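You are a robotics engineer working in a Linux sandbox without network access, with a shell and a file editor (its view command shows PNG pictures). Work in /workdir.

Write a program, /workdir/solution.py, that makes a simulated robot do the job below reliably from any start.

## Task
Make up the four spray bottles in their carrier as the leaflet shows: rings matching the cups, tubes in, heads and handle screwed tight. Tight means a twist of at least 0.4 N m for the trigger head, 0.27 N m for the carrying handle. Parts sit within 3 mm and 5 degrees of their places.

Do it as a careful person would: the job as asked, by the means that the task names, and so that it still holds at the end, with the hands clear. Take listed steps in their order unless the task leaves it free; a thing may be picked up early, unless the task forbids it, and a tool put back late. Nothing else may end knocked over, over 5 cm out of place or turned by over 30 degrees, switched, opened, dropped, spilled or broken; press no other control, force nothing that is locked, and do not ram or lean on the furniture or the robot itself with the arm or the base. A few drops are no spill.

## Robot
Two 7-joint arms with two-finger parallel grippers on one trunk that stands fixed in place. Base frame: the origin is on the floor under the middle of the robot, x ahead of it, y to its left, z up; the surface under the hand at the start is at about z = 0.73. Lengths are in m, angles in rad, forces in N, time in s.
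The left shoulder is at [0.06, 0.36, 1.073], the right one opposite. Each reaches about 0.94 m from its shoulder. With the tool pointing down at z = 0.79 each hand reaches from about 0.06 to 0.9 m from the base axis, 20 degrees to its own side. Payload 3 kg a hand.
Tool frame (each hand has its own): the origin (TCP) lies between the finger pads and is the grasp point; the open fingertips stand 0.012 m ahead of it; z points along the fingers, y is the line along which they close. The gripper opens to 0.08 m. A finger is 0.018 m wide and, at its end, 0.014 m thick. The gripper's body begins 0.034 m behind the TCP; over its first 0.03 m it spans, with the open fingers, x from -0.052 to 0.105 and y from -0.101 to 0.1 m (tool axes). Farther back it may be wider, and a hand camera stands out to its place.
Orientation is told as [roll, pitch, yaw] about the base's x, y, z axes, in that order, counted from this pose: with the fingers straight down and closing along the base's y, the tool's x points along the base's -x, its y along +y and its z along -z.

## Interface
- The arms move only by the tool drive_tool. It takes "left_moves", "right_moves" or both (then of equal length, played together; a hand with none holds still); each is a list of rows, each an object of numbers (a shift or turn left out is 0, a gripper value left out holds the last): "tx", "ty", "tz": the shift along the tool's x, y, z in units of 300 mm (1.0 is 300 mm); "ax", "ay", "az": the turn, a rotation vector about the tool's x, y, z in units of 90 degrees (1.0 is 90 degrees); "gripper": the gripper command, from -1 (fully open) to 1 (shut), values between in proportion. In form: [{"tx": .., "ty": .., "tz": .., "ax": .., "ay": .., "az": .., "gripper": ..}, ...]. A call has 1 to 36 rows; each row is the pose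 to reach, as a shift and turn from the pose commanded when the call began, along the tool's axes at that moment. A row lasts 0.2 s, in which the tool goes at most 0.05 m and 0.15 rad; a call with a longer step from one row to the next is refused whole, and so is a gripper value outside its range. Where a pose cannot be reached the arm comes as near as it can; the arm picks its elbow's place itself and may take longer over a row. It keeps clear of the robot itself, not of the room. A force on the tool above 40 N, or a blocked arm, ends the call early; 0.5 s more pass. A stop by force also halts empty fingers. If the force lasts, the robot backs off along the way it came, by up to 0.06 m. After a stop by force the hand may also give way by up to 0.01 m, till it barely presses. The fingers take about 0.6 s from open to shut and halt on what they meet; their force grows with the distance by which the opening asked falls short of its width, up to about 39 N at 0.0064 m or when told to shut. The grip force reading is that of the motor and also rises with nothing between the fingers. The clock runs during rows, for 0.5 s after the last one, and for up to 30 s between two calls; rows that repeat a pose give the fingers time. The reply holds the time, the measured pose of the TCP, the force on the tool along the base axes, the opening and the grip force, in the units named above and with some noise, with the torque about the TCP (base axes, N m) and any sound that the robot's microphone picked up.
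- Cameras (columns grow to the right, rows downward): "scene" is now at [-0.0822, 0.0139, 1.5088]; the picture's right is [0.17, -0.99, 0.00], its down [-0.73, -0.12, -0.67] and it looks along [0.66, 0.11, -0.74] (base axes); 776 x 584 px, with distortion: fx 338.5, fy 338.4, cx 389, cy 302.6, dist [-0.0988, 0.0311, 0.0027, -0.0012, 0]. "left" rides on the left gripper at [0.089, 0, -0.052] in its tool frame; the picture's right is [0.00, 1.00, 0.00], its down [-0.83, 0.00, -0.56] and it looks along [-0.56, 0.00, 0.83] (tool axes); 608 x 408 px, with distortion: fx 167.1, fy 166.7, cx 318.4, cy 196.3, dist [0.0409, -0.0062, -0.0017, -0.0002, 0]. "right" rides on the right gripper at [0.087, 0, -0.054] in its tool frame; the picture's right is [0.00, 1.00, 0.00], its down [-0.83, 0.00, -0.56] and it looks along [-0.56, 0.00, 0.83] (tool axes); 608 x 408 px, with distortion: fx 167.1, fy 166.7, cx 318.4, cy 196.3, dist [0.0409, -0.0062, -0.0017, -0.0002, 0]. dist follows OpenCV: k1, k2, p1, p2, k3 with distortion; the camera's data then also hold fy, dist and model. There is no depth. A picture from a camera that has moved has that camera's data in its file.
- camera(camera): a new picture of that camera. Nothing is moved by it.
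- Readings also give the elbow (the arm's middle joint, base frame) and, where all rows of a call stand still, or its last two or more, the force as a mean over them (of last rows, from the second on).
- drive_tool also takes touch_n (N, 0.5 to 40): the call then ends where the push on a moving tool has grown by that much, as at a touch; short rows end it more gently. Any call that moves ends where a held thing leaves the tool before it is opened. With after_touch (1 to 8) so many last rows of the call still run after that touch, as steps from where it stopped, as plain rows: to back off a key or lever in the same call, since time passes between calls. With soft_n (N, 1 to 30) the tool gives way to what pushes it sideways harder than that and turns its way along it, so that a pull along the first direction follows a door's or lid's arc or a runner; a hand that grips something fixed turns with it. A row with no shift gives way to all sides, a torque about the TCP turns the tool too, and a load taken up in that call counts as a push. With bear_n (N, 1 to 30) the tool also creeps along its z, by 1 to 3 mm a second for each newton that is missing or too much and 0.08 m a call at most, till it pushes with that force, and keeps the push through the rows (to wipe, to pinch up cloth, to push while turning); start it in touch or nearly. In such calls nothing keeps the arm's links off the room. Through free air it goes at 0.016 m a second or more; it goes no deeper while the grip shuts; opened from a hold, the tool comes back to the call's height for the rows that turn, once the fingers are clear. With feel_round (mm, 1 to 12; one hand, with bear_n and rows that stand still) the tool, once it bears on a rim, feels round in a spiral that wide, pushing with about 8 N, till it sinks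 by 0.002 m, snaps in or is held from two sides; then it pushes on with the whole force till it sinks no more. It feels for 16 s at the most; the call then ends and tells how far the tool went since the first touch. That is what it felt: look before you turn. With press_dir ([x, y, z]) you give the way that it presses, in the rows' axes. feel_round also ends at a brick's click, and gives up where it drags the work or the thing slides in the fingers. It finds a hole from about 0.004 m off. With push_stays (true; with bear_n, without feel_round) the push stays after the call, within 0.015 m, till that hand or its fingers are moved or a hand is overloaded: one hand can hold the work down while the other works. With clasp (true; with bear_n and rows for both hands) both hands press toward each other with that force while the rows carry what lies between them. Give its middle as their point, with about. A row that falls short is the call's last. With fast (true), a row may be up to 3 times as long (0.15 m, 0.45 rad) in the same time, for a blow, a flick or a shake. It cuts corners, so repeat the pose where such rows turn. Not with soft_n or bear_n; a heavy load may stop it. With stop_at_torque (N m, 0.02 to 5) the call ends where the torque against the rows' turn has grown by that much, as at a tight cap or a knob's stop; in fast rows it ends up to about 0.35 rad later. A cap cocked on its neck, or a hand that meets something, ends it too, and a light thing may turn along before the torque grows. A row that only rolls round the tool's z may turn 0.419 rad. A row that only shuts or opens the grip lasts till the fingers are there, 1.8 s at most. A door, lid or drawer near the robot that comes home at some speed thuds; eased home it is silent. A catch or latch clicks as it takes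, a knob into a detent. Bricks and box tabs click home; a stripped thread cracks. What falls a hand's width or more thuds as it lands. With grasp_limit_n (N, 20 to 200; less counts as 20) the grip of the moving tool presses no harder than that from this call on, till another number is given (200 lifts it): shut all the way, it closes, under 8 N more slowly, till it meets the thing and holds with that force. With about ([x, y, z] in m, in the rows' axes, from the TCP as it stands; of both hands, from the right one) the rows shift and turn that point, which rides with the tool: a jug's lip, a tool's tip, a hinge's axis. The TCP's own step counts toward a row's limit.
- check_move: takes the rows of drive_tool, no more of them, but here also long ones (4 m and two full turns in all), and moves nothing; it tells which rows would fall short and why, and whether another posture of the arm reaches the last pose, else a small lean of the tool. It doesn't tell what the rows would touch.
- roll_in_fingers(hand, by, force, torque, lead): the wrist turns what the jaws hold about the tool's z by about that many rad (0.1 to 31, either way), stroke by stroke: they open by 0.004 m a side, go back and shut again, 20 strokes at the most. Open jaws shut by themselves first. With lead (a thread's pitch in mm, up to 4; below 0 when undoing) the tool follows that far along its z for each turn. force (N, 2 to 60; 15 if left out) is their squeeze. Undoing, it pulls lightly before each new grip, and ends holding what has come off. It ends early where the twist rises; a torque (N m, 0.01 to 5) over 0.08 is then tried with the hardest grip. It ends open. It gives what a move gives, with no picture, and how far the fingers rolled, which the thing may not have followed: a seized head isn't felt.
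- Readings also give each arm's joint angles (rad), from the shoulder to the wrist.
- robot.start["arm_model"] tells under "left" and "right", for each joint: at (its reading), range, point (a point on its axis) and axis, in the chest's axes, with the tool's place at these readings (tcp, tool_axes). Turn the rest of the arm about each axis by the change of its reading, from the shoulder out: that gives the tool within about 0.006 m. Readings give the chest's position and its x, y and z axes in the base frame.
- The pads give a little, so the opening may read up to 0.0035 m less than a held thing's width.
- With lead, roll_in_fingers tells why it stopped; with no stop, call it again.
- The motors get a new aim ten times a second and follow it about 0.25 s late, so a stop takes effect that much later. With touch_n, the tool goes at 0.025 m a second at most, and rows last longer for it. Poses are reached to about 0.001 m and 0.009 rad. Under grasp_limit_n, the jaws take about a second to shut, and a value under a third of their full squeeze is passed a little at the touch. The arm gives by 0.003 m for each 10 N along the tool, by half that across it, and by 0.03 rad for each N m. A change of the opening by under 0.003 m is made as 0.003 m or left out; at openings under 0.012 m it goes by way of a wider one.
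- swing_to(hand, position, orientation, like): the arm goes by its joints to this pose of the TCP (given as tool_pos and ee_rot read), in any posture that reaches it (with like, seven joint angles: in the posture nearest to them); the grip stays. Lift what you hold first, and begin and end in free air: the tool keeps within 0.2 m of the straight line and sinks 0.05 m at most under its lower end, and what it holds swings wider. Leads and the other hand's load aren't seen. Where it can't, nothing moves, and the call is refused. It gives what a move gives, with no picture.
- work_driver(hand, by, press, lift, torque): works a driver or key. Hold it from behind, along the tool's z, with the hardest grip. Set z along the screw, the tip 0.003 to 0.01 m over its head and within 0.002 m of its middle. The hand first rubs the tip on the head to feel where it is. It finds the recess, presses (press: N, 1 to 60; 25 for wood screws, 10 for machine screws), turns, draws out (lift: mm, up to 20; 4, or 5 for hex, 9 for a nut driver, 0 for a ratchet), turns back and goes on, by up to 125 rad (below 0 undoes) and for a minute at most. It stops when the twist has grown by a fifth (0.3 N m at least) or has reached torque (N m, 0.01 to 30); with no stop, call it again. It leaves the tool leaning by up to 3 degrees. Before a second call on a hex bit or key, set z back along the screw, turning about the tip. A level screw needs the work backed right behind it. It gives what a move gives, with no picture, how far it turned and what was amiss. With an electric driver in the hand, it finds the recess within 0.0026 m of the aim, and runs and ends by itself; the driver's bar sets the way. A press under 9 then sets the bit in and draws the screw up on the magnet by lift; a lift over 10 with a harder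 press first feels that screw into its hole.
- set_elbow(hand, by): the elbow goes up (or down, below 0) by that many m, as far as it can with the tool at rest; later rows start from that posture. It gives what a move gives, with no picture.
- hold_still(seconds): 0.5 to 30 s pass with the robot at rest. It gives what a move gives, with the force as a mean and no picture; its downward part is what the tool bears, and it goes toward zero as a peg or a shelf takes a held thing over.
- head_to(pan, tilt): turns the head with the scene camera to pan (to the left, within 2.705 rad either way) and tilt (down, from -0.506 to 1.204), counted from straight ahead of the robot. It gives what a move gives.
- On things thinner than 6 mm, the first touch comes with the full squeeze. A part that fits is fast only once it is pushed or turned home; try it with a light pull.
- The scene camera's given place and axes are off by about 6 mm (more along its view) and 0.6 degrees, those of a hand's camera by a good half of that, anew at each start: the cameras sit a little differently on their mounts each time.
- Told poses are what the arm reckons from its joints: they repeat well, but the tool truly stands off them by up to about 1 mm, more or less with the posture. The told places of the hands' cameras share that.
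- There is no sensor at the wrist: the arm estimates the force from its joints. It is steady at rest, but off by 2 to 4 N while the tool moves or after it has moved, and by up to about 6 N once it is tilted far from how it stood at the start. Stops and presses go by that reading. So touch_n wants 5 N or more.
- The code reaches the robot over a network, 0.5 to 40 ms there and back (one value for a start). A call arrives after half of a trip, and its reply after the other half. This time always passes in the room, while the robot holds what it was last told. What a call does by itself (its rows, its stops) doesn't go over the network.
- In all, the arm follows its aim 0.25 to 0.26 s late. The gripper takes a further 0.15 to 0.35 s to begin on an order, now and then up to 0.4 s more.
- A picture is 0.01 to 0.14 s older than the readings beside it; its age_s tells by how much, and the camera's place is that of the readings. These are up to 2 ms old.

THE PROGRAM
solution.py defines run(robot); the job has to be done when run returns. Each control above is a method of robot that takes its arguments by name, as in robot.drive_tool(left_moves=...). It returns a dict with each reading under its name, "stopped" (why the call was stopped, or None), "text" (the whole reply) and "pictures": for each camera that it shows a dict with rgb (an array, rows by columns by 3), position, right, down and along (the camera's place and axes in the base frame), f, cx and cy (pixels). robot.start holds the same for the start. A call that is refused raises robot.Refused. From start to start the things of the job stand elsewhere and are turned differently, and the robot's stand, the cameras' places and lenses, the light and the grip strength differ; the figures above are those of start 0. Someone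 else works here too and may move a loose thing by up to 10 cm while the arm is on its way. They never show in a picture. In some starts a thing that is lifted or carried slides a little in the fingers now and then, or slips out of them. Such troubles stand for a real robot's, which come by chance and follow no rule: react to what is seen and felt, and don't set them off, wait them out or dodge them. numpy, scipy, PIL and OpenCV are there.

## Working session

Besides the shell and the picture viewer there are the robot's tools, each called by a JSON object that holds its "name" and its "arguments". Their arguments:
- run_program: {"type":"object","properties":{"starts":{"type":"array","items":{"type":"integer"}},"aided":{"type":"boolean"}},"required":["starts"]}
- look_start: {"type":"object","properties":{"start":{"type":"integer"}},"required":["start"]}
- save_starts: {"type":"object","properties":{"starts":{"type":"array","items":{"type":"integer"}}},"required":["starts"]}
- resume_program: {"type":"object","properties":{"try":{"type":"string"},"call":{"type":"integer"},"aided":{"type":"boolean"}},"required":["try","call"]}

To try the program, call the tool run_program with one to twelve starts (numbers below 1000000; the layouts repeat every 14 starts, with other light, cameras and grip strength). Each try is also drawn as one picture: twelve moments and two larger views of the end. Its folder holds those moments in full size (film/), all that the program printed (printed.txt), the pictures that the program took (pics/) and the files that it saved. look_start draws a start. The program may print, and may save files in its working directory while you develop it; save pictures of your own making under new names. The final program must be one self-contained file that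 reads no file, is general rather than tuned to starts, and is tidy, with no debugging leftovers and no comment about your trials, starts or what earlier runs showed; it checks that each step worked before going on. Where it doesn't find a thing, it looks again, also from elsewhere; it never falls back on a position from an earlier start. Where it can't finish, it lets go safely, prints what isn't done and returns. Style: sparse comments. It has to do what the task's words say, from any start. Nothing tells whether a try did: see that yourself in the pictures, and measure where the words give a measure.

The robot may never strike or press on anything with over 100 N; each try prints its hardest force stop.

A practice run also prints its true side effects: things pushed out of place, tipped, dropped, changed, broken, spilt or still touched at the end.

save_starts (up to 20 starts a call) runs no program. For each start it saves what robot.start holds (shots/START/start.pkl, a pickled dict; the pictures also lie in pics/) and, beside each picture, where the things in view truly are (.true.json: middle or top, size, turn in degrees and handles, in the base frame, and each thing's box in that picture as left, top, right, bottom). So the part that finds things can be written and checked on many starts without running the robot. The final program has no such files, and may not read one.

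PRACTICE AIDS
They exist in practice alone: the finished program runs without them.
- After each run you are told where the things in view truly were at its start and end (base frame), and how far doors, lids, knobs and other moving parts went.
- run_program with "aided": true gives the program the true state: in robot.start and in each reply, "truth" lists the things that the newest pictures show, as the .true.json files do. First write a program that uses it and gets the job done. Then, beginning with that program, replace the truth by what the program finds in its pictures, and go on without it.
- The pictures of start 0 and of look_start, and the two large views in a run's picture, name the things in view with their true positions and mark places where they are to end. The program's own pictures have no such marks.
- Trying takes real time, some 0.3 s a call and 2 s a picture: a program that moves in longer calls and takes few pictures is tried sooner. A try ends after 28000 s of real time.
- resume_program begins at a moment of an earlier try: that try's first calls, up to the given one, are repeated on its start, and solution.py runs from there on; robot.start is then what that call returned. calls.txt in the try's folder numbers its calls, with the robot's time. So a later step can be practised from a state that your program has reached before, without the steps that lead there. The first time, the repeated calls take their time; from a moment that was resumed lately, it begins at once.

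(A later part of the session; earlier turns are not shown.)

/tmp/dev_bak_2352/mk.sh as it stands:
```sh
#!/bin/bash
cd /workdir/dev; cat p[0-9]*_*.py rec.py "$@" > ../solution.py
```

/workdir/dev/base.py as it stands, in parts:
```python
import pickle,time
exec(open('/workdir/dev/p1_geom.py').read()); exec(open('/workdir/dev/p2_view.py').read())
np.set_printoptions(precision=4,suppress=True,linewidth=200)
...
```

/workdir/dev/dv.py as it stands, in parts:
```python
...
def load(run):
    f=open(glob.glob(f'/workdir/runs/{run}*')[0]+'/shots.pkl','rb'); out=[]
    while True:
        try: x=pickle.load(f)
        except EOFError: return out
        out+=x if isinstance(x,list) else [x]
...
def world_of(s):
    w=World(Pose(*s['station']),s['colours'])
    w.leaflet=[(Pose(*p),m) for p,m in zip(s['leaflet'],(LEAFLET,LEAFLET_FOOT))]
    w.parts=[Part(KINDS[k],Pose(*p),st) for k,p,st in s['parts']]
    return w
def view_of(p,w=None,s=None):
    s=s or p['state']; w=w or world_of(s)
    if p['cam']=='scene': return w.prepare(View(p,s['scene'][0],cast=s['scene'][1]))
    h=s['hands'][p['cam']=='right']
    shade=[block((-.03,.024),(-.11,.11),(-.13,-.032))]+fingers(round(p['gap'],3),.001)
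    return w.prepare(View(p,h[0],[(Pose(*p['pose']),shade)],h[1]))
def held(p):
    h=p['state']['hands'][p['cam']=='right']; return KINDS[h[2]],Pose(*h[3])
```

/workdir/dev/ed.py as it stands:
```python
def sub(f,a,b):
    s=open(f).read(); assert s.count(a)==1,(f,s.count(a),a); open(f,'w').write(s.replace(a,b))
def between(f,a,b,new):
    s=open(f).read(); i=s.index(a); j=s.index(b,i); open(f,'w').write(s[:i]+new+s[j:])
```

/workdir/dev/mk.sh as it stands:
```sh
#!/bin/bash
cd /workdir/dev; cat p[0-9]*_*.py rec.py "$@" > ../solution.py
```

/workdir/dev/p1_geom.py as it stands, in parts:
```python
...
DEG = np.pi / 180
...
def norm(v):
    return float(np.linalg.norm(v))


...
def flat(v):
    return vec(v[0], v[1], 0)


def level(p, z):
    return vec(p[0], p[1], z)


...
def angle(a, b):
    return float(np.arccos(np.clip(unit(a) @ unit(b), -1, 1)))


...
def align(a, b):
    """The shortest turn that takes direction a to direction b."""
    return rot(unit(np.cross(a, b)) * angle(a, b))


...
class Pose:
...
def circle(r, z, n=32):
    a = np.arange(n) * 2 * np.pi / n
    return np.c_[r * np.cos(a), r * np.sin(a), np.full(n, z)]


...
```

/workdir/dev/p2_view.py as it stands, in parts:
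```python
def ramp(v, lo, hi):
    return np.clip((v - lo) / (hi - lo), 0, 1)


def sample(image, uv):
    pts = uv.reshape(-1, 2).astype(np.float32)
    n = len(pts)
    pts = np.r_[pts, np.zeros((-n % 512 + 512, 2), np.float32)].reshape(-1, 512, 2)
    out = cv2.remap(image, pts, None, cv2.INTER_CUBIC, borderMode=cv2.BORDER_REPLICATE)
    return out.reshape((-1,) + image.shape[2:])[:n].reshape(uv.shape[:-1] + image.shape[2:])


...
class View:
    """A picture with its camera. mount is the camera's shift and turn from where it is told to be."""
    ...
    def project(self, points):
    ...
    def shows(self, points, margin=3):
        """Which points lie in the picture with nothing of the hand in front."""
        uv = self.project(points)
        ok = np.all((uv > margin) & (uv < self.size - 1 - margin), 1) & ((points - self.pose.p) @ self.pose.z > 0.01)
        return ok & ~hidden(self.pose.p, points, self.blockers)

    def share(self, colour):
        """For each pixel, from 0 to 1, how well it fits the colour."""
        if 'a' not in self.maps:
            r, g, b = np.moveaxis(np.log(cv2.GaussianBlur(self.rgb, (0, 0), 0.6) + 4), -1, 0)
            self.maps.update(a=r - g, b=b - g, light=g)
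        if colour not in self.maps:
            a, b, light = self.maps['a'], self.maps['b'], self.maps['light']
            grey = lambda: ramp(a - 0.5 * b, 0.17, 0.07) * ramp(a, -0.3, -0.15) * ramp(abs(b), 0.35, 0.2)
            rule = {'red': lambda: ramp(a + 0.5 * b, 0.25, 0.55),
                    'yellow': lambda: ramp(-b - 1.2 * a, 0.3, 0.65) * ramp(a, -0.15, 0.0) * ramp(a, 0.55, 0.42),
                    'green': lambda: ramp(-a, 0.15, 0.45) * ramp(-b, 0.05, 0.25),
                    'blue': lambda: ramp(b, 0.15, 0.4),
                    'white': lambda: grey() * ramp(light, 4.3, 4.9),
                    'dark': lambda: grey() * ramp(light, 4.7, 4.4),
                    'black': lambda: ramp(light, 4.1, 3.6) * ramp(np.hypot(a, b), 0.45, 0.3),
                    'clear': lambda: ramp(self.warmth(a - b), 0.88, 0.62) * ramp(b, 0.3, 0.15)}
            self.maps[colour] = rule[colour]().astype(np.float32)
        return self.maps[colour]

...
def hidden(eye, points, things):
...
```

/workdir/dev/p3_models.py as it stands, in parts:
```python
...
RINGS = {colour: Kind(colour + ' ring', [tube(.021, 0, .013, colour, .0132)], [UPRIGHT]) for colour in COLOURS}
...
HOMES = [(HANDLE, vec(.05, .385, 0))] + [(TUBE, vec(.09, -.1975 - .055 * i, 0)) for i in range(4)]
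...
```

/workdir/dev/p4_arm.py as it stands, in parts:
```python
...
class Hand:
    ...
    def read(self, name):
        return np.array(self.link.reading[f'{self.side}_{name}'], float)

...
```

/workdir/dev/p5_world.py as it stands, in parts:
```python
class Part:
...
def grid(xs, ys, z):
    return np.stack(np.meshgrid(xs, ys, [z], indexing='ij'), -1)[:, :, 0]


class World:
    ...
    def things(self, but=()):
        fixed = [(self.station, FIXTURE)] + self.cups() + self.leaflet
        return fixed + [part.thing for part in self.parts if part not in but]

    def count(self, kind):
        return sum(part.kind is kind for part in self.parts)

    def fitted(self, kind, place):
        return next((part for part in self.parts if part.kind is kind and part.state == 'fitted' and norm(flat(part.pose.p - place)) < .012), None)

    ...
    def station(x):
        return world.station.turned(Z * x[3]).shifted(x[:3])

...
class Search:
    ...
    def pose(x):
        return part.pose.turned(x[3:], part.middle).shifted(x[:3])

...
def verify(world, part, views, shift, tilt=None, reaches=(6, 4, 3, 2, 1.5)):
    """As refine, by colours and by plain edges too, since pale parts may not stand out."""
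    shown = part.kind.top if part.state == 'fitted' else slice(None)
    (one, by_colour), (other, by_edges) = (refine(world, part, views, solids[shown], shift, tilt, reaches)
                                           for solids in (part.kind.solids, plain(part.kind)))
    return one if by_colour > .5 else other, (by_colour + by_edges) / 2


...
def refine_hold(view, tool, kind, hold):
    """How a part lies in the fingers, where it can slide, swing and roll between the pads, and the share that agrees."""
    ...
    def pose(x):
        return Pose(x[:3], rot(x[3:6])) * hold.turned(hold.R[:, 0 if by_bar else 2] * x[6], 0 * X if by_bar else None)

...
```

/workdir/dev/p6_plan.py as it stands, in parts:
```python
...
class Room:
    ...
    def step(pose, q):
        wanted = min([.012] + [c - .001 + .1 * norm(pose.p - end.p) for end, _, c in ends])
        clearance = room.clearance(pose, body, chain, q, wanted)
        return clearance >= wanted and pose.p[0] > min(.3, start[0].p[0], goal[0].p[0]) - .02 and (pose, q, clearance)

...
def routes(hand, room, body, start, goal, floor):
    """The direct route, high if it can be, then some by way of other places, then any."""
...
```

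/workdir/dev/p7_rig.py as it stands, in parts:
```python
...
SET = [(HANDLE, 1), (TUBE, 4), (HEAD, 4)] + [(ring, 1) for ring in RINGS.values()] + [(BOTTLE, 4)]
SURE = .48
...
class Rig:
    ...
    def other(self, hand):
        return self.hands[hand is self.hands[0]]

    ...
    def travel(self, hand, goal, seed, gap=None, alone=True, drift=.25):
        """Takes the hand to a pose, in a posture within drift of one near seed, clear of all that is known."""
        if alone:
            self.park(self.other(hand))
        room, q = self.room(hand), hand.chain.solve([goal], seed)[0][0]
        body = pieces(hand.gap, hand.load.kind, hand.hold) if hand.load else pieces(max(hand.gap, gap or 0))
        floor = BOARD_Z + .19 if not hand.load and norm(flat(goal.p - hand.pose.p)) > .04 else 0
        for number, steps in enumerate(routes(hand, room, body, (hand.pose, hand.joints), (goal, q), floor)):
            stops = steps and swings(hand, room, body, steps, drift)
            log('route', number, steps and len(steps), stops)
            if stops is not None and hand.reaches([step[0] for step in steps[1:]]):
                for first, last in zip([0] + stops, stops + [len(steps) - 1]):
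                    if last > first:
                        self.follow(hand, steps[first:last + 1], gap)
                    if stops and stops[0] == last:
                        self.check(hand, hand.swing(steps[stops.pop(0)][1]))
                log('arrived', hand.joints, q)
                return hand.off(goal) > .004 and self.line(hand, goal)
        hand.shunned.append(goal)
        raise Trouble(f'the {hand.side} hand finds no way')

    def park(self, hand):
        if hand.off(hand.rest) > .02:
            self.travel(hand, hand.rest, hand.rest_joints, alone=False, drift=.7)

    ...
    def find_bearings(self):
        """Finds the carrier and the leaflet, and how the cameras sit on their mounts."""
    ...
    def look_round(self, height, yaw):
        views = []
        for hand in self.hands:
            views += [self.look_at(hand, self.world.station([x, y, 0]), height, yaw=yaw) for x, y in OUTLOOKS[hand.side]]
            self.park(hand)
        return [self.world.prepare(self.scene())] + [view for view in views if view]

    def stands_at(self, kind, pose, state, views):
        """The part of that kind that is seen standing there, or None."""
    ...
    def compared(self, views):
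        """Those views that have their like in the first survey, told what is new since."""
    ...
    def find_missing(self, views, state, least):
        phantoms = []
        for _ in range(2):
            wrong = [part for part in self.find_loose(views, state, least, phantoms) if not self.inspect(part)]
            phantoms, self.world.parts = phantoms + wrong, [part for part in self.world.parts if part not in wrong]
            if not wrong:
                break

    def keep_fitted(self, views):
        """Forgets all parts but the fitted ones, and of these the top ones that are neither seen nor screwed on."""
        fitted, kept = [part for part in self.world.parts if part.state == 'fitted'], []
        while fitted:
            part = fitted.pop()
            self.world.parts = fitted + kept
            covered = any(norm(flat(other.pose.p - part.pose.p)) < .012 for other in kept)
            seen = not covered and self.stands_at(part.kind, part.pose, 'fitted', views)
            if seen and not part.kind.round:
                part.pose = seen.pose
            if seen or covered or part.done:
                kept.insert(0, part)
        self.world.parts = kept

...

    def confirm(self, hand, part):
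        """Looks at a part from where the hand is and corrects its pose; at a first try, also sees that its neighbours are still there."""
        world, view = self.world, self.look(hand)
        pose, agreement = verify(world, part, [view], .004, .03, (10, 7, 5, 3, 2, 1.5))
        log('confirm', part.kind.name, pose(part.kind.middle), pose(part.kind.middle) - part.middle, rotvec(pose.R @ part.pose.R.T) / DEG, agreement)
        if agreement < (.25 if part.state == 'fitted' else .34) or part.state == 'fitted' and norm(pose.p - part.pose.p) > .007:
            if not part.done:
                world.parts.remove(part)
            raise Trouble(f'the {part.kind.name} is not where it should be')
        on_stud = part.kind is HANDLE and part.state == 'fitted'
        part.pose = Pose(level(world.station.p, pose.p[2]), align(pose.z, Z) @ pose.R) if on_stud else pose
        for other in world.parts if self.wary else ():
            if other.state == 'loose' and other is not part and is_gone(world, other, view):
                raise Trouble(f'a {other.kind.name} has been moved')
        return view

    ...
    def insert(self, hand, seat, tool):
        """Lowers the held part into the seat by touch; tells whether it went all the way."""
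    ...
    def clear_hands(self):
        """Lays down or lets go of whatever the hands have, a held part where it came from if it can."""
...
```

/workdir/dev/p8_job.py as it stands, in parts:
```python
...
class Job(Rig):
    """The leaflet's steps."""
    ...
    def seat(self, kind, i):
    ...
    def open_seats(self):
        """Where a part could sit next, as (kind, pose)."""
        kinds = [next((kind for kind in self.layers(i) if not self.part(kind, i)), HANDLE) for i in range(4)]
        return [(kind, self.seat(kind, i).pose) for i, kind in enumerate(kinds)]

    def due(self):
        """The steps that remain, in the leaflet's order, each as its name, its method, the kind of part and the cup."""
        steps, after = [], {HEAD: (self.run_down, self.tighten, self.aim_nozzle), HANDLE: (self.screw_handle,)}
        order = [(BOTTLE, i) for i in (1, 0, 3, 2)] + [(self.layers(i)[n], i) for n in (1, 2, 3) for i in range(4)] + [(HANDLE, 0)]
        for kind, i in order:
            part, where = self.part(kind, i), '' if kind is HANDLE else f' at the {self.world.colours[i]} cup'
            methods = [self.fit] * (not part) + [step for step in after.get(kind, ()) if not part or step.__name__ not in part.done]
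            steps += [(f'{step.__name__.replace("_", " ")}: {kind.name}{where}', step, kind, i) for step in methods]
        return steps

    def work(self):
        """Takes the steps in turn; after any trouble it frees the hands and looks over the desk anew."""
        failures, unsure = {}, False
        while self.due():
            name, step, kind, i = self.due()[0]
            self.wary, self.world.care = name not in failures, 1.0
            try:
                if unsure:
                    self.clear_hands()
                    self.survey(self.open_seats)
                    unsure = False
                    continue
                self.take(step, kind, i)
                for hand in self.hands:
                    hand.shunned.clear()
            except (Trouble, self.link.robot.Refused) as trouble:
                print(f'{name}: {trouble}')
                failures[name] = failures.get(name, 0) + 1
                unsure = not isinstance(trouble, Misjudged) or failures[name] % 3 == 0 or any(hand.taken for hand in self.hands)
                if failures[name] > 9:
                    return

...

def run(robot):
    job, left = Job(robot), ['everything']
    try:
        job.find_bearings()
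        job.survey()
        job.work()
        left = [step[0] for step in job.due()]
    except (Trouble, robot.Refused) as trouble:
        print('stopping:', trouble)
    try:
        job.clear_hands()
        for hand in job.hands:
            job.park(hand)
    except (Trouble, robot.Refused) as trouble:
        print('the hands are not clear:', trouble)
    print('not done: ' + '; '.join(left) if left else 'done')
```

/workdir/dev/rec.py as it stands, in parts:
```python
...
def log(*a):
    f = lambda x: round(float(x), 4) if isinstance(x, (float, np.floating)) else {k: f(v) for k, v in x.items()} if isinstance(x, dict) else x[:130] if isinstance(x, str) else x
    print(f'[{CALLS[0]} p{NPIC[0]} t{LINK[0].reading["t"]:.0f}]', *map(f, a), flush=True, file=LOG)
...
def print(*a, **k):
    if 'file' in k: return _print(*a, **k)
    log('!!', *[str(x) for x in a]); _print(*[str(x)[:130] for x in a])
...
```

View /workdir/dev/a.png

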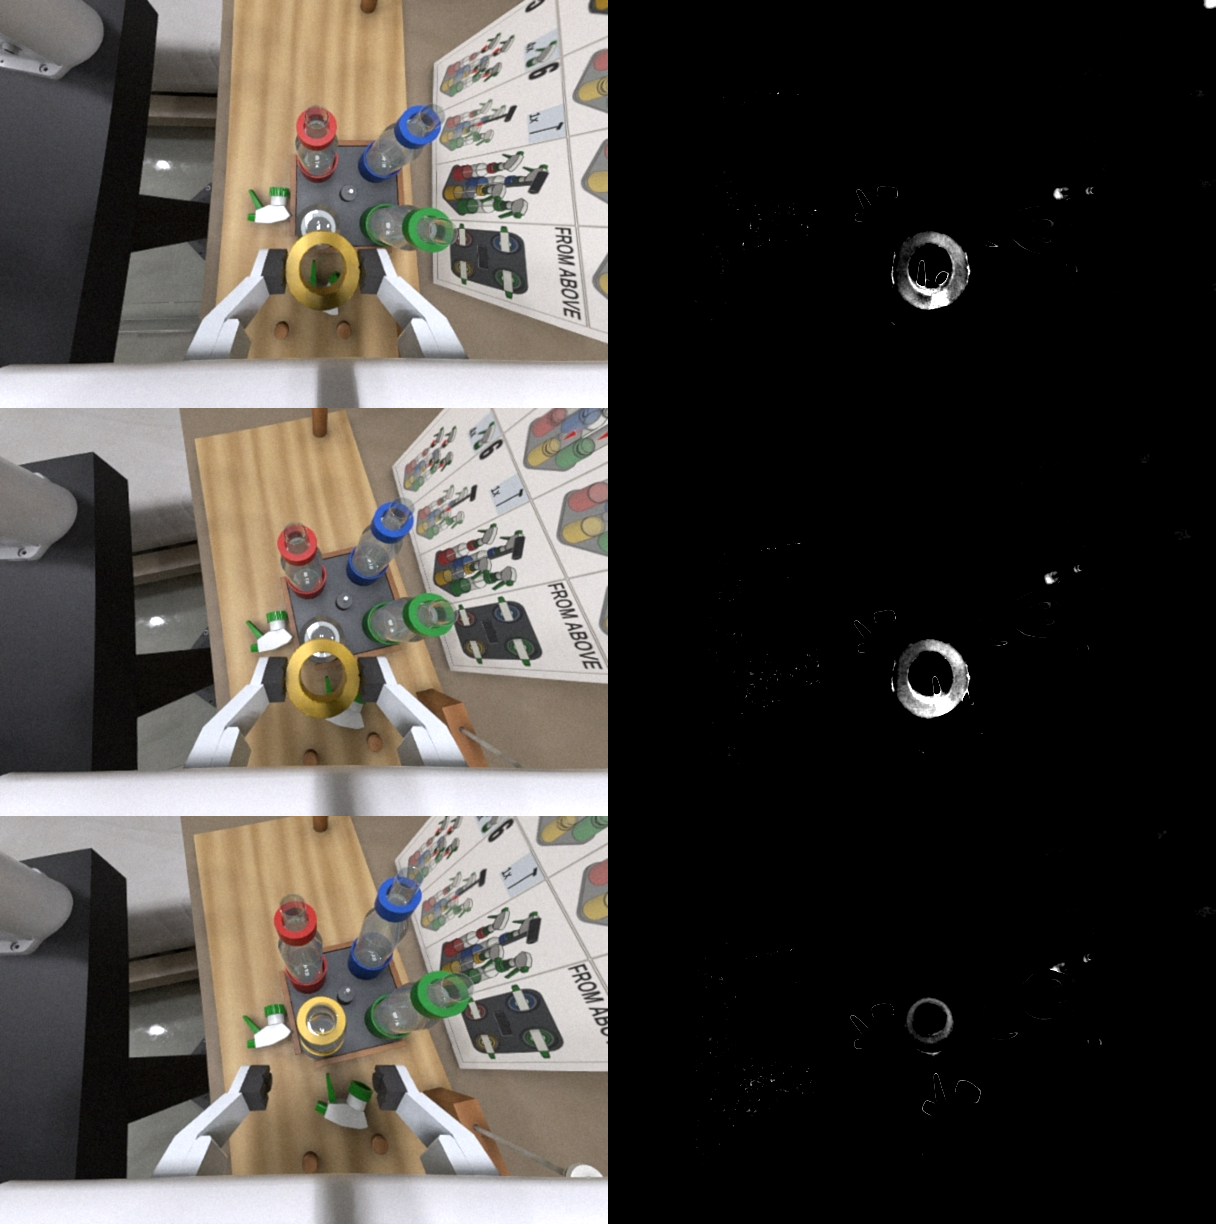

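```bash
cd /workdir/dev; cat > a2.py <<'E'
from dv import *
S=load('031_start100')
p=S[51]; v=view_of(p); v.share('yellow'); a,b,l=v.maps['a'],v.maps['b'],v.maps['light']
for name,(u,w) in dict(ring=(322,185),ring2=(301,207),ring3=(343,207),ring4=(322,230),wood=(270,80),wood2=(250,300),wood3=(300,60),wood4=(310,280),cup=(322,237)).items():
    print(name,v.rgb[w,u],a[w,u].round(2),b[w,u].round(2),l[w,u].round(2),(-b-1.2*a)[w,u].round(2))
E
python3 a2.py
cd /workdir; for r in 031_start98 031_start111 031_start106; do echo == $r; grep -B7 -A1 '!!' runs/$r/log.txt | grep -v "route\|arrived" | cut -c1-170; done
```

```text
ring [242.6698 208.4175 117.6139] 0.15 -0.56 5.35 0.39
ring2 [266.5596 227.5971 129.7808] 0.16 -0.55 5.44 0.37
ring3 [246.4419 212.2534 110.8545] 0.15 -0.62 5.37 0.44
ring4 [88.0149 84.3899 74.3536] 0.05 -0.14 4.53 0.09
wood [194.8902 166.2226 123.0214] 0.15 -0.29 5.14 0.11
wood2 [164.7137 138.0926 102.7432] 0.17 -0.28 4.95 0.07
wood3 [199.9197 170.0585 125.7252] 0.16 -0.29 5.16 0.1
wood4 [135.7945 111.2413  81.113 ] 0.19 -0.3 4.76 0.07
cup [124.4783 102.2908  45.964 ] 0.18 -0.68 4.68 0.46
== 031_start98
[110 p25 t165] hold bottle [-0.0003 -0.0005 -0.0001] [0.8736 1.2602 0.165 ] 0.8571
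[114 p25 t172] pick bottle left [0.5101 0.2747 0.7678] -75 0.0235 0.424 1.0
[117 p26 t176] confirm bottle [0.5107 0.2721 0.7677] [ 0.0006 -0.0026 -0.0001] [-0.0716 -0.2372  0.5175] 0.1652
[117 p26 t176] !! fit: bottle at the red cup: the bottle is not where it should be
--
[961 p103 t1708] at grip handle [ 0.0005 -0.0002 -0.0001] None
[962 p103 t1710] gap 0.0207 0.021
[967 p103 t1724] handle -161.8013 [0.6405 0.055  0.9848] [ 1.2 -2.2 -0.1] -0.09 0.13 0.0209 stop
[969 p103 t1726] handle -163.8008 [0.6404 0.0553 0.9847] [ 0.5 -2.2  3. ] -0.09 0.81 0.0209 None
[971 p103 t1727] handle -165.8002 [0.64   0.0553 0.9848] [ 0.6 -1.9  2. ] -0.09 1.06 0.0215 None
[977 p103 t1736] !! done
[977 p103 t1736] end cpu 92 wall 2322
== 031_start111
[244 p37 t351] confirm red ring [0.5441 0.2948 0.7482] [ 0.0007 -0.     -0.0003] [-0.5577 -0.8148  0.1741] 0.9245
[244 p37 t351] room 0.0012 [ 0.033  0.33   0.093  2.407 -0.086  0.435 -0.316] [ 0.1343  0.4931 -0.0008  2.3746 -0.0174  0.2999 -0.3643]
[247 p37 t355] at grip red ring [ 0.0001  0.     -0.0003] None
[248 p37 t356] gap 0.0408 0.0405
[251 p37 t360] SLIP red ring [0.6501 0.1159 0.9262] 0.0 stopped in row 9 (left hand): the held thing left the tool; the commanded pose is now the measured one
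[251 p37 t360] !! fit: red ring at the red cup: the red ring slipped out of the fingers
--
[276 p44 t381] found yellow ring loose [0.7067 0.1537 0.7476] [-0.003   0.0143  0.9999] 0.7616 0.6262
[276 p44 t381] === step 7 fit red ring 2 cpu 37 wall 403
[276 p44 t381] pick red ring left [0.6348 0.143  0.7476] 0 0.0405 0.5803 1.0
[279 p45 t391] confirm red ring [0.6366 0.1487 0.7477] [0.0018 0.0057 0.    ] [ 0.0267 -0.0649  0.5919] 0.8879
[281 p46 t392] confirm red ring [0.6366 0.1487 0.7477] [0. 0. 0.] [0. 0. 0.] 0.0
[281 p46 t392] !! fit: red ring at the red cup: the red ring is not where it should be
--
[429 p72 t604] at grip trigger head [ 0.0001 -0.0005  0.0007] None
[430 p72 t605] gap 0.0306 0.0306
[435 p73 t616] hold trigger head [-0.0036 -0.      0.0007] [-0.7335  0.3559 -0.5277] 0.8627
[435 p73 t616] marks [-0.0002 -0.      0.0007] 0.5755
[439 p73 t621] insert 0.0133 [ 0.0006 -0.0002  0.0133] [-2.  -1.6  1.2] stopped in row 9 (right hand): the force on the tool changed by as much as was asked; the commande
[441 p73 t624] !! fit: trigger head at the blue cup: the trigger head can not be put in place as it is held
--
[689 p96 t1103] tighten right -68 -90.06 150.0 -24
[689 p96 t1103] turn grip right -24 0.0 160.0
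[693 p97 t1109] confirm trigger head [ 0.8018 -0.0598  0.9153] [0.0014 0.0018 0.0004] [ 0.0787 -0.1448 -0.4778] 0.6216
[693 p97 t1109] room -1.0 [ 0.536  0.96  -0.014  0.843 -0.421  1.351  1.651] [ 0.4926  1.0029 -0.0003  0.9022 -0.4428  1.2434  1.66  ]
[693 p97 t1109] !! tighten: trigger head at the green cup: the trigger head lies otherwise than it seemed
[693 p97 t1109] === step 22 tighten trigger head 1 cpu 96 wall 1355
--
[1205 p132 t2054] handle -134.015 [0.7401 0.0055 0.9842] [-2.   0.7 -1. ] 0.2 -0.27 0.0209 stop
[1207 p132 t2055] handle -136.015 [0.7401 0.0055 0.9842] [-2.6 -0.4  2.6] 0.2 0.33 0.0209 None
[1209 p132 t2057] handle -138.0149 [0.7401 0.0056 0.9842] [-3.3 -2.2  1.9] 0.2 0.47 0.0209 None
[1211 p132 t2060] handle -144.3283 [0.7401 0.0053 0.9839] [-3.8  0.7 -2.1] 0.2 0.53 0.0218 stop
[1213 p132 t2061] handle -146.3283 [0.7402 0.0054 0.9839] [-5.9 -3.6  1.8] 0.2 0.72 0.0224 None
[1217 p132 t2068] !! done
[1217 p132 t2068] end cpu 141 wall 2747
== 031_start106
[389 p58 t649] confirm trigger head [ 0.4751 -0.451   0.7443] [-0.001   0.0024  0.0017] [0.1801 2.201  0.5052] 0.6075
[389 p58 t649] room -0.0025 [-0.185  0.267  0.007  2.567  0.88   0.26  -1.672] [-0.1182  0.4721 -0.      2.4399  1.1972  0.2081 -1.9344]
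[389 p58 t649] !! fit: trigger head at the green cup: the trigger head lies otherwise than it seemed
[389 p58 t649] === step 17 fit trigger head 1 cpu 43 wall 723
--
[903 p97 t1707] gap 0.0209 0.021
[907 p97 t1710] handle -1.7762 [0.4892 0.0032 0.9842] [1.8 0.  0.1] 0.13 -0.31 0.0207 stop
[909 p97 t1712] handle -3.7762 [0.4892 0.0034 0.9841] [ 0.8 -1.7  3.9] 0.13 0.48 0.0207 None
[911 p97 t1714] handle -5.7762 [0.4891 0.0036 0.9841] [ 0.8 -1.8  4.2] 0.13 0.63 0.0209 None
[913 p97 t1716] handle -7.7762 [0.4893 0.0035 0.984 ] [ 1.  -1.5  5.3] 0.13 0.83 0.0213 None
[917 p97 t1723] !! done
[917 p97 t1723] end cpu 96 wall 2283
```

```bash
cd /workdir/dev; cat > a3.py <<'E'
from dv import *
for run in sorted(glob.glob('/workdir/runs/03[01]_*'))+sorted(glob.glob('/workdir/runs/02[6-9]_*'))[:8]:
    name=os.path.basename(run)
    try: S=load(name)
    except Exception as e: continue
    Y=[];W=[]
    for p in S[15::3]:
        if p['cam']=='scene' or not p['state']: continue
        w=world_of(p['state']); v=view_of(p,w); v.share('yellow'); m=-v.maps['b']-1.2*v.maps['a']
        for part in w.parts:
            if part.kind is RINGS['yellow']:
                pts=part.pose(circle(.0175,.013,16)); ok=v.shows(pts)&~hidden(v.pose.p,pts,w.things([part]))
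                if ok.sum()>8 and norm(part.middle-v.pose.p)<.3: Y.append(np.median(sample(m,v.project(pts[ok]))))
        pts=w.station(grid(np.arange(-.2,.11,.007),np.arange(-.42,.42,.007),0).reshape(-1,3))
        ok=v.shows(pts); pts=pts[ok]
        if len(pts)<100: continue
        pts=pts[~hidden(v.pose.p,pts,w.things())]
        W.append(sample(m,v.project(pts)))
    if not W: continue
    W=np.concatenate(W)
    print(name,'yellow',np.percentile(Y,[0,10,50,90]).round(2) if Y else None,'wood',np.percentile(W,[50,90,99,99.9]).round(2))
E
python3 a3.py
```

```text
030_start101 yellow [0.41 0.42 0.49 0.78] wood [0.08 0.11 0.67 1.85]
030_start103 yellow [0.76 0.8  0.96 1.01] wood [0.08 0.11 0.37 3.27]
030_start105 yellow [0.42 0.54 0.81 1.19] wood [0.08 0.11 0.2  1.97]
030_start107 yellow [0.42 0.42 0.68 0.97] wood [0.08 0.11 0.29 1.42]
031_start100 yellow [0.12 0.62 0.95 1.23] wood [0.09 0.11 0.22 0.97]
031_start102 yellow [0.27 0.28 0.49 1.01] wood [0.08 0.11 0.27 1.31]
031_start106 yellow [-0.01  0.4   0.51  0.91] wood [0.08 0.1  0.26 1.46]
031_start111 yellow [0.36 0.39 0.84 1.  ] wood [0.08 0.11 0.21 1.08]
031_start98 yellow [0.31 0.55 1.   1.32] wood [0.08 0.11 0.25 1.13]
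026_start0 yellow None wood [0.08 0.11 0.31 0.79]
026_start4 yellow None wood [0.08 0.11 0.24 0.83]
026_start5 yellow None wood [0.08 0.11 0.32 0.9 ]
026_start9 yellow None wood [0.08 0.11 0.39 1.32]
027_start43 yellow [0.27 0.57 0.98 1.18] wood [0.08 0.11 0.22 0.79]
027_start46 yellow [0.03 0.1  0.51 0.89] wood [0.09 0.11 0.33 2.32]
027_start48 yellow [0.41 0.48 0.81 0.97] wood [0.09 0.11 0.21 0.98]
027_start52 yellow [-0.03  0.25  0.75  1.05] wood [0.08 0.11 0.37 1.75]
```

```bash
cd /workdir/dev; cat > a4.py <<'E'
from dv import *
import collections
old=View.share
def mk(lo,hi):
    def share(self,colour):
        if colour=='yellow':
            if 'a' not in self.maps: old(self,'red')
            if 'yellow' not in self.maps:
                a,b=self.maps['a'],self.maps['b']
                self.maps['yellow']=(ramp(-b-1.2*a,lo,hi)*ramp(a,-.15,0)*ramp(a,.55,.42)).astype(np.float32)
        return old(self,colour)
    return share
rules=[(.3,.65),(.22,.5),(.18,.42)]
res=collections.defaultdict(list)
for run in sorted(glob.glob('/workdir/runs/03[01]_*'))+sorted(glob.glob('/workdir/runs/027_*')):
    name=os.path.basename(run); S=load(name)
    for i,p in enumerate(S):
        if p['cam']=='scene' or 'fit yellow ring' not in p['tag'] or not p['state']: continue
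        w=world_of(p['state']); h=p['state']['hands'][p['cam']=='right']
        out=[]
        for r in rules:
            View.share=mk(*r); v=view_of(p,w)
            if h[2]:
                kind,hold=held(p); pose,ag=refine_hold(v,Pose(*p['pose']),kind,hold); what='hold'; pos=pose(kind.middle)
            else:
                part=[q for q in w.parts if q.kind is RINGS['yellow']]
                if not part or norm(part[0].middle-v.pose.p)>.2: break
                pose,ag=verify(w,part[0],[v],.004,.03,(10,7,5,3,2,1.5)); what=part[0].state; pos=pose(part[0].kind.middle)
            out.append((ag,pos))
        if len(out)==3: print(name,i,what,[round(o[0],2) for o in out],[round(1000*norm(o[1]-out[0][1]),1) for o in out[1:]])
E
python3 a4.py
```

```text
030_start101 35 loose [0.98, 0.91, 0.81] [0.1, 0.1]
030_start101 36 hold [0.75, 0.77, 0.77] [0.0, 0.1]
030_start101 37 fitted [0.82, 0.82, 0.79] [0.0, 0.1]
030_start103 35 loose [0.9, 0.91, 0.93] [0.0, 0.0]
030_start103 36 loose [0.87, 0.9, 0.88] [0.0, 0.1]
030_start103 37 hold [0.81, 0.86, 0.84] [0.3, 0.2]
030_start103 38 fitted [0.83, 0.84, 0.86] [0.0, 0.0]
030_start105 67 loose [0.97, 0.98, 0.99] [0.2, 0.4]
030_start105 68 hold [0.79, 0.79, 0.79] [0.3, 0.1]
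030_start105 69 fitted [0.81, 0.82, 0.82] [0.0, 0.0]
030_start107 35 loose [0.89, 0.99, 1.0] [0.2, 0.7]
030_start107 36 hold [0.7, 0.79, 0.78] [0.5, 0.2]
030_start107 37 hold [0.76, 0.76, 0.78] [0.3, 0.5]
030_start107 38 fitted [0.45, 0.75, 0.75] [0.5, 0.4]
031_start100 48 loose [0.79, 0.97, 0.94] [0.2, 0.6]
031_start100 49 hold [0.52, 0.81, 0.84] [0.8, 0.9]
031_start100 50 hold [0.59, 0.84, 0.85] [0.8, 0.7]
031_start100 51 fitted [0.25, 0.62, 0.72] [0.3, 0.4]
031_start100 59 stray [0.69, 0.72, 0.73] [0.1, 0.0]
031_start100 60 stray [0.69, 0.76, 0.77] [0.2, 0.2]
031_start100 61 stray [0.57, 0.66, 0.69] [0.4, 0.7]
031_start100 62 stray [0.68, 0.7, 0.71] [0.1, 0.2]
031_start100 63 stray [0.68, 0.7, 0.74] [0.1, 0.1]
031_start100 64 stray [0.67, 0.62, 0.66] [0.4, 0.6]
031_start102 35 loose [0.94, 0.96, 0.93] [0.2, 0.5]
031_start102 36 hold [0.79, 0.79, 0.8] [0.1, 0.2]
031_start102 37 fitted [0.71, 0.74, 0.77] [0.0, 0.1]
031_start106 35 loose [0.85, 0.89, 0.93] [0.0, 0.1]
031_start106 36 hold [0.92, 0.94, 0.93] [0.0, 0.2]
031_start106 37 fitted [0.7, 0.81, 0.79] [0.2, 0.2]
031_start111 56 loose [0.89, 0.91, 0.91] [0.1, 0.0]
031_start111 57 hold [0.76, 0.78, 0.77] [0.5, 0.5]
031_start111 58 fitted [0.71, 0.68, 0.65] [0.1, 0.2]
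031_start98 45 loose [0.96, 0.95, 0.92] [0.1, 0.2]
031_start98 46 hold [0.83, 0.83, 0.83] [0.2, 0.2]
031_start98 47 fitted [0.71, 0.72, 0.73] [0.1, 0.1]
027_start43 63 loose [0.96, 0.97, 0.92] [0.2, 0.2]
027_start43 64 hold [0.76, 0.76, 0.77] [0.6, 0.8]
027_start43 65 fitted [0.77, 0.76, 0.8] [0.0, 0.0]
027_start46 35 loose [0.96, 0.96, 0.95] [0.1, 0.1]
027_start46 36 hold [0.77, 0.76, 0.75] [0.0, 0.1]
027_start46 37 fitted [0.63, 0.66, 0.71] [0.1, 0.1]
027_start48 43 loose [0.89, 0.88, 0.86] [0.1, 0.1]
027_start48 44 hold [0.85, 0.85, 0.85] [0.0, 0.0]
027_start48 45 fitted [0.79, 0.82, 0.84] [0.0, 0.1]
027_start52 35 loose [0.94, 0.91, 0.89] [0.3, 0.7]
027_start52 36 hold [0.74, 0.77, 0.79] [0.2, 0.4]
027_start52 37 fitted [0.65, 0.68, 0.69] [0.0, 0.0]
027_start53 35 loose [0.89, 0.94, 0.96] [0.1, 0.2]
027_start53 36 hold [0.84, 0.85, 0.83] [0.0, 0.0]
027_start53 37 fitted [0.75, 0.76, 0.78] [0.1, 0.1]
027_start54 36 loose [0.87, 0.95, 0.94] [0.5, 0.6]
027_start54 37 hold [0.83, 0.83, 0.81] [0.3, 0.1]
027_start54 38 fitted [0.71, 0.73, 0.73] [0.0, 0.1]
```

```bash
cd /workdir; cat > dev/stats.py <<'E'
import re,sys,glob,collections,numpy as np
D=collections.defaultdict(list)
for pat in sys.argv[1:]:
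  for f in glob.glob(f'/workdir/runs/{pat}*/log.txt'):
    last=''
    for l in open(f):
        m=re.match(r'\[.*?\] (confirm|hold|marks|stands|inspect|insert|=== step \d+ )\s*([a-z_ ]*)',l)
        if not m: continue
        if m[1].startswith('==='): step=m[2].split()[0]; last=''; continue
        if m[1]=='insert': last='ins'; continue
        try: v=float(l.split()[-1])
        except: continue
        key=m[1]+' '+m[2].strip()
        if m[1]=='confirm': key+=' '+(step if step!='fit' else 'fitted' if last=='ins' else 'loose')
        D[key].append(v)
for k in sorted(D): print(k.ljust(38),len(D[k]),np.sort(D[k])[:5].round(2),np.median(D[k]).round(2))
E
python3 dev/stats.py 030 031 027
```

```text
confirm blue ring fitted               15 [0.66 0.69 0.74 0.75 0.81] 0.83
confirm blue ring loose                18 [0.74 0.84 0.85 0.88 0.89] 0.92
confirm bottle fitted                  59 [0.4  0.4  0.41 0.51 0.51] 0.78
confirm bottle loose                   77 [0.17 0.57 0.57 0.59 0.59] 0.77
confirm dip tube fitted                53 [0.14 0.2  0.35 0.38 0.38] 0.68
confirm dip tube loose                 86 [0.18 0.25 0.36 0.39 0.41] 0.7
confirm green ring fitted              15 [0.56 0.72 0.75 0.77 0.8 ] 0.83
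confirm green ring loose               15 [0.64 0.79 0.81 0.86 0.86] 0.88
confirm handle fitted                  13 [0.74 0.76 0.78 0.78 0.79] 0.81
confirm handle loose                   20 [0.82 0.88 0.9  0.9  0.91] 0.98
confirm handle screw_handle            105 [0.74 0.74 0.75 0.75 0.76] 0.8
confirm red ring fitted                15 [0.7  0.7  0.71 0.72 0.72] 0.74
confirm red ring loose                 18 [0.   0.86 0.89 0.9  0.92] 0.94
confirm trigger head aim_nozzle        72 [0.45 0.5  0.51 0.52 0.52] 0.66
confirm trigger head fitted            53 [0.66 0.67 0.68 0.68 0.68] 0.74
confirm trigger head loose             72 [0.51 0.56 0.57 0.57 0.58] 0.73
confirm trigger head run_down          53 [0.39 0.4  0.41 0.44 0.44] 0.63
confirm trigger head tighten           116 [0.37 0.38 0.46 0.47 0.48] 0.6
confirm yellow ring fitted             15 [0.25 0.45 0.63 0.65 0.7 ] 0.71
confirm yellow ring loose              16 [0.79 0.85 0.87 0.87 0.89] 0.9
hold blue ring                         19 [0.67 0.73 0.77 0.78 0.79] 0.8
hold bottle                            72 [0.61 0.61 0.64 0.65 0.65] 0.84
hold dip tube                          60 [0.62 0.64 0.68 0.71 0.72] 0.88
hold green ring                        16 [0.71 0.72 0.73 0.75 0.76] 0.8
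hold handle                            19 [0.83 0.86 0.89 0.89 0.9 ] 0.91
hold red ring                          15 [0.75 0.76 0.77 0.77 0.78] 0.8
hold trigger head                      86 [0.63 0.64 0.64 0.65 0.65] 0.73
hold yellow ring                       17 [0.52 0.59 0.7  0.74 0.75] 0.77
inspect bottle stray                   10 [0.58 0.58 0.59 0.59 0.6 ] 0.6
inspect yellow ring stray              10 [0.64 0.65 0.66 0.66 0.67] 0.68
marks                                  282 [0. 0. 0. 0. 0.] 0.72
stands blue ring fitted                44 [0. 0. 0. 0. 0.] 0.76
stands bottle fitted                   47 [0.13 0.15 0.16 0.2  0.2 ] 0.32
stands dip tube fitted                 180 [0.03 0.03 0.03 0.03 0.03] 0.13
stands dip tube home                   300 [0.04 0.05 0.05 0.05 0.06] 0.67
stands green ring fitted               45 [0. 0. 0. 0. 0.] 0.69
stands handle fitted                   24 [0.21 0.21 0.21 0.21 0.22] 0.25
stands handle home                     92 [0.12 0.13 0.14 0.14 0.17] 0.84
stands red ring fitted                 50 [0.   0.   0.   0.   0.59] 0.8
stands trigger head fitted             92 [0.08 0.08 0.08 0.08 0.09] 0.15
stands yellow ring fitted              45 [0. 0. 0. 0. 0.] 0.7
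```

```bash
cd /workdir/dev; cat > e3.py <<'E'
from ed import *
sub('p2_view.py',"ramp(-b - 1.2 * a, 0.3, 0.65)","ramp(-b - 1.2 * a, 0.2, 0.47)")
sub('p7_rig.py',"""            if not part.done:
                world.parts.remove(part)
            raise""","            raise")
sub('p7_rig.py',"for number, steps in enumerate(routes(hand, room, body, (hand.pose, hand.joints), (goal, q), floor)):","for steps in routes(hand, room, body, (hand.pose, hand.joints), (goal, q), floor):")
sub('p7_rig.py',"log('route', number, ","log('route', ")
between('p7_rig.py',"    def keep_fitted(","    def confirm(",'''    def find_standing(self, views, seats):
        """Forgets all parts but the fitted ones, and adds those that stand at home or on one of the seats."""
        world = self.world
        world.parts = [part for part in world.parts if part.state == 'fitted']
        places = [(kind, world.station * Pose(place), 'home') for kind, place in HOMES]
        for kind, pose, state in places + [(kind, pose, 'fitted') for kind, pose in seats]:
            if world.count(kind) < dict(SET)[kind] and not world.fitted(kind, pose.p):
                world.parts += filter(None, [self.stands_at(kind, pose, state, views)])

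    def doubt_fitted(self, views):
        """Forgets the top ones of the fitted parts where they are neither seen nor screwed on."""
        earlier, kept = self.world.parts, []
        while earlier:
            part = earlier.pop()
            self.world.parts = earlier + kept
            sure = part.state != 'fitted' or any(norm(flat(other.pose.p - part.pose.p)) < .012 for other in kept)
            seen = not sure and self.stands_at(part.kind, part.pose, 'fitted', views)
            if seen and not part.kind.round:
                part.pose = seen.pose
            if sure or seen or part.done:
                kept.insert(0, part)
        self.world.parts = kept

    def adopt(self, kind, seat):
        """Counts a part as fitted that turns out to sit right on the seat; tells whether there is one."""
        for part in self.world.parts:
            middle, straight = part.pose(Z * kind.middle[2]), kind in RINGS.values() or angle(part.pose.z, Z) < 8 * DEG
            if part.kind is kind and part.state != 'fitted' and straight and norm(middle - seat(Z * kind.middle[2])) < .008:
                log('adopt', kind.name, middle)
                pose = Pose(level(middle, seat.p[2]), seat.R if kind.round else align(part.pose.z, Z) @ part.pose.R)
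                self.world.parts = [other for other in self.world.parts if other is not part] + [Part(kind, pose, 'fitted')]
                return True
        return False

    def survey(self, open_seats=list):
        """Finds the parts anew; open_seats() lists (kind, pose) where one may have come to sit."""
        world, views = self.world, []
        for height, yaw in ((.36, 0), (.34, 35), (.34, -35)):
            views += self.look_round(height, yaw)
            self.find_standing(views, open_seats())
            self.doubt_fitted(views)
            self.find_missing(views, 'loose', SURE)
            if self.first:
                self.find_missing(self.compared(views), 'stray', .38)
            self.find_missing(views, 'loose', .3)
            while any(self.adopt(*seat) for seat in open_seats()):
                pass
            if all(world.count(kind) == count for kind, count in SET):
                break
        self.first = self.first or (views[:7], [copy(part) for part in world.parts])

''')
sub('p8_job.py',"""            methods = [self.fit] * (not part) + [step for step in after.get(kind, ()) if not part or step.__name__ not in part.done]
""","""            later = after.get(kind, ())
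            methods = [step for step in later if step.__name__ not in part.done] if part else [self.fit, *later]
""")
sub('p8_job.py',"except (Trouble, self.link.robot.Refused) as trouble:\n                print(f'{name}","except (Trouble, ValueError, self.link.robot.Refused) as trouble:\n                print(f'{name}")
s=open('p8_job.py').read(); i=s.index('def run(robot):')
open('p8_job.py','w').write(s[:i]+'''def run(robot):
    job = Job(robot)
    try:
        job.find_bearings()
        job.survey()
        job.work()
    except Exception as trouble:
        print(f'stopping: {trouble!r}')
    left = [step[0] for step in job.due()] if job.world else ['everything']
    try:
        job.clear_hands()
        for hand in job.hands:
            job.park(hand)
    except (Trouble, robot.Refused) as trouble:
        left.append(f'clearing the hands ({trouble})')
    print('not done: ' + '; '.join(left) if left else 'done')
''')
E
python3 e3.py; cat sim.py | head -80
```

```text
"""kinematic stand-in: runs the real Job with perception stubbed"""
from dv import *
import builtins
W=pickle.load(open('/workdir/dev/worlds.pkl','rb'))
VERB=[0]; CUR=[None]
def log(*a):
    if VERB[0]: builtins.print('   [t%.0f]'%CUR[0].link.robot.t,*[round(float(x),4) if isinstance(x,(float,np.floating)) else x for x in a],flush=True)
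import dv; dv.log=log; dv.verify=lambda w,part,*a:(part.pose,1)
NOTES=[]
def note(*a):
    s='t%.0f '%CUR[0].link.robot.t+' '.join(str(x) for x in a); NOTES.append(s)
    if VERB[0]: builtins.print('!!',s,flush=True)
dv.print=note
class Fake:
    class Refused(Exception): pass
    def __init__(s,n):
        s.start=pickle.load(open(f'/workdir/shots/{n%14}/start.pkl','rb')); st=s.start
        s.ch={k:Chain(st['arm_model'][k],Pose(st['chest position'],np.transpose(st['chest axes']))) for k in SIDES}
        s.q={k:np.array(st[k+'_joint angles'],float) for k in SIDES}; s.gap=dict.fromkeys(SIDES,.08); s.t=0; s.tw=0; s.worst=(1,)
        s.start=dict(st,**s.reading())
    def fk(s,k):
        p,R,_,_=s.ch[k].forward(s.q[k][None]); return Pose(p[0],R[0])
    def reading(s,stopped=None,text=''):
        r=dict(t=s.t,stopped=stopped,text=text)
        for k in SIDES:
            P=s.fk(k); both=all(g<.06 for g in s.gap.values())
            r.update({k+'_tool_pos':P.p,k+'_ee_rot':Rotation.from_matrix(P.R@DOWN.T).as_euler('xyz'),k+'_joint angles':s.q[k].copy(),k+'_finger_gap':s.gap[k],k+'_ft_force':np.zeros(3),
                      k+'_torque':vec(0,0,(1 if s.gap[k]<.03 else -1)*1.2*(both and s.tw<-.7))})
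        return r
    def poses(s,k,rows):
        P=s.fk(k); return [P*Pose(vec(r['tx'],r['ty'],r['tz'])*.3,rot(vec(r['ax'],r['ay'],r['az'])*np.pi/2)) for r in rows]
    def drive_tool(s,left_moves=None,right_moves=None,touch_n=None,**o):
        k='left' if left_moves else 'right'; rows=left_moves or right_moves; job=CUR[0]; hand=job.hands[k=='right']
        ps=s.poses(k,rows); prev=s.fk(k)
        if len(rows)>36: raise s.Refused('rows')
        for a,b in zip([prev]+ps,ps):
            w=rotvec(a.R.T@b.R); roll=norm(w[:2])<1e-3 and norm(a.p-b.p)<1e-4
            if norm(a.p-b.p)>.0505 or norm(w)>(.42 if roll else .152): raise s.Refused('step %.3f %.3f'%(norm(a.p-b.p),norm(w)))
            s.t+=max(.2,norm(a.p-b.p)/.025 if touch_n else 0)
            if all(g<.06 for g in s.gap.values()) and job.hands[0].taken and job.hands[1].taken: s.tw+=rotvec(b.R@a.R.T)[2]
        qs=s.ch[k].track(ps,s.q[k]); s.q[k]=qs[-1]; s.t+=.7
        if job.world and job.audit:
            room=Room(job.world); care,job.world.care=job.world.care,0
            c=min(room.clearance(p,(),s.ch[k],q) for p,q in list(zip(ps,qs))[::2]); job.world.care=care
            s.worst=min(s.worst,(round(c,4),k,job.tag))
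        if 'gripper' in rows[-1]:
            g=(1-rows[-1]['gripper'])/2*.08; s.t+=.7*(len(rows)==1)
            s.gap[k]=max(g,hand.taken.grip.width) if hand.taken else g
        short=norm(s.fk(k).p-ps[-1].p)>.004
        if short: note('SHORT',k,ps[-1].p,qs[-1].round(2))
        return s.reading(None,'out of reach' if short else '')
    def check_move(s,left_moves=None,right_moves=None):
        k='left' if left_moves else 'right'; ps=s.poses(k,left_moves or right_moves); s.t+=.1
        qs=s.ch[k].track(ps,s.q[k]); p=s.ch[k].forward(qs)[0]
        return dict(text='short' if max(norm(a-b.p) for a,b in zip(p,ps))>.004 else 'fine')
    def swing_to(s,hand,like,position,orientation):
        P=Pose(position,Rotation.from_euler('xyz',orientation).as_matrix()@DOWN); q=s.ch[hand].track([P]*3,np.array(like))[-1]
        s.q[hand]=q; s.t+=1.4; return s.reading()
    def hold_still(s,seconds): s.t+=seconds; return s.reading()
    def head_to(s,**k): s.t+=1; return s.reading()
def drop(world,part,at,rng,lying=True,reach=.06):
    room=Room(world,but=[part]); kind=part.kind
    for i in range(400):
        rests=[r for r in kind.rests if (r.z[2]<.7)==lying] or kind.rests
        p=at+rng.normal(0,reach*(.3+i/200),3); p[2]=0; pose=rests[rng.integers(len(rests))].shifted(p); sk=pose(kind.skin)
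        g=world.ground(sk,.002)
        if np.ptp(g)>0 or not within(world.station.inv()(sk),DESK,-.004).all(): continue
        pose=pose.shifted(Z*g[0])
        if room.tree.query(pose(kind.skin))[0].min()>.006 and min(s.distance(P.inv()(pose(kind.skin[::7]))).min() for P,ss in world.things([part]) for s in ss)>.002: return pose
def layout(n):
    st,lf,ps=W[n%14 if n%14 in W else 8]; rng=np.random.default_rng(n)
    w=World(Pose(*st),['blue','green','red','yellow'])
    w.leaflet=[(Pose(*lf[0]),LEAFLET),(Pose(*lf[1]),LEAFLET_FOOT)]
    w.parts=[Part(KINDS[k],Pose(p,R),s) for k,p,R,s in ps]
    if n%14 not in W or n>=14:
        m=rng.choice(list(W)); S=Pose(*W[m][0]); own=w.station if n%14 in W else w.station.shifted([.05,.05,0])
        w.leaflet=[((own*w.station.inv())*p,x) for p,x in w.leaflet]; w.station=own
        w.parts=[Part(KINDS[k],own*S.inv()*Pose(p,R),s) for k,p,R,s in W[m][2]]
        w.leaflet=[(own*S.inv()*Pose(*p),x) for p,x in zip(W[m][1],(LEAFLET,LEAFLET_FOOT))]
        for p in w.parts:
```

```bash
cd /workdir/dev; cat > x2.py <<'E'
RESUME=('031_start100',10); LAST=11
_work=Job.work
def _w(self):
    self.survey(self.open_seats); _work(self)
Job.work=_w
E
./mk.sh x2.py; sed -n '296,300p' ../runs/031_start100/calls.txt | cut -c1-150; ls ../runs | tail -5
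```

```text
296 439.3 s camera
297 439.5 s check_move
298 442.4 s drive_tool
299 443.4 s check_move
300 446.3 s drive_tool
031_start100
031_start102
031_start106
031_start111
031_start98
```

{"name": "resume_program", "arguments": {"try": "031_start100", "call": 298}}

```text
start 100: the program ran to its end; ended at 540 s after 64 calls; force stops 0; side effects: none; picture: runs/032_start100/film.png
truly, at the start (base frame, m): clear bottle middle [0.483, 0.228, 0.816], turned -105.0 degrees; red neck ring middle [0.415, 0.514, 0.736], turned 67.0 degrees; dip tube middle [0.681, -0.143, 0.818], turned -90.0 degrees; clear bottle middle [0.583, 0.333, 0.816], turned -54.0 degrees; blue neck ring middle [0.49, 0.492, 0.745], turned -96.0 degrees; dip tube middle [0.68, -0.197, 0.818], turned -90.0 degrees; clear bottle middle [0.641, 0.21, 0.816], turned -105.0 degrees; yellow neck ring middle [0.364, 0.273, 0.745], turned -99.0 degrees; dip tube middle [0.679, -0.252, 0.818], turned -90.0 degrees; clear bottle middle [0.829, 0.426, 0.757], turned -84.0 degrees; green neck ring middle [0.359, 0.404, 0.744], turned 5.0 degrees; dip tube middle [0.68, -0.308, 0.818], turned -90.0 degrees; trigger head middle [0.455, 0.035, 0.754], turned -3.0 degrees; trigger head middle [0.489, -0.262, 0.754], turned 112.0 degrees; trigger head middle [0.547, -0.099, 0.754], turned -36.0 degrees; trigger head middle [0.539, -0.398, 0.746], turned -66.0 degrees
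truly, at the end (base frame, m): clear bottle middle [0.643, 0.108, 0.822], turned -104.0 degrees; red neck ring middle [0.536, 0.107, 0.874], turned -40.0 degrees; dip tube middle [0.643, 0.109, 0.836], turned -75.0 degrees; clear bottle middle [0.538, 0.004, 0.822], turned -59.0 degrees; blue neck ring middle [0.642, 0.108, 0.874], turned -72.0 degrees; dip tube middle [0.68, -0.197, 0.818], turned -90.0 degrees; clear bottle middle [0.644, 0.002, 0.822], turned -119.0 degrees; yellow neck ring middle [0.537, 0.004, 0.874], turned 155.0 degrees; dip tube middle [0.679, -0.252, 0.818], turned -90.0 degrees; clear bottle middle [0.536, 0.108, 0.822], turned -92.0 degrees; green neck ring middle [0.644, 0.003, 0.874], turned -145.0 degrees; trigger head middle [0.455, 0.035, 0.754], turned -3.0 degrees; trigger head middle [0.489, -0.262, 0.754], turned 112.0 degrees; trigger head middle [0.547, -0.099, 0.754], turned -36.0 degrees; trigger head middle [0.539, -0.399, 0.746], turned -66.0 degrees; carrying handle middle [0.64, 0.44, 0.853], turned 0.0 degrees
```

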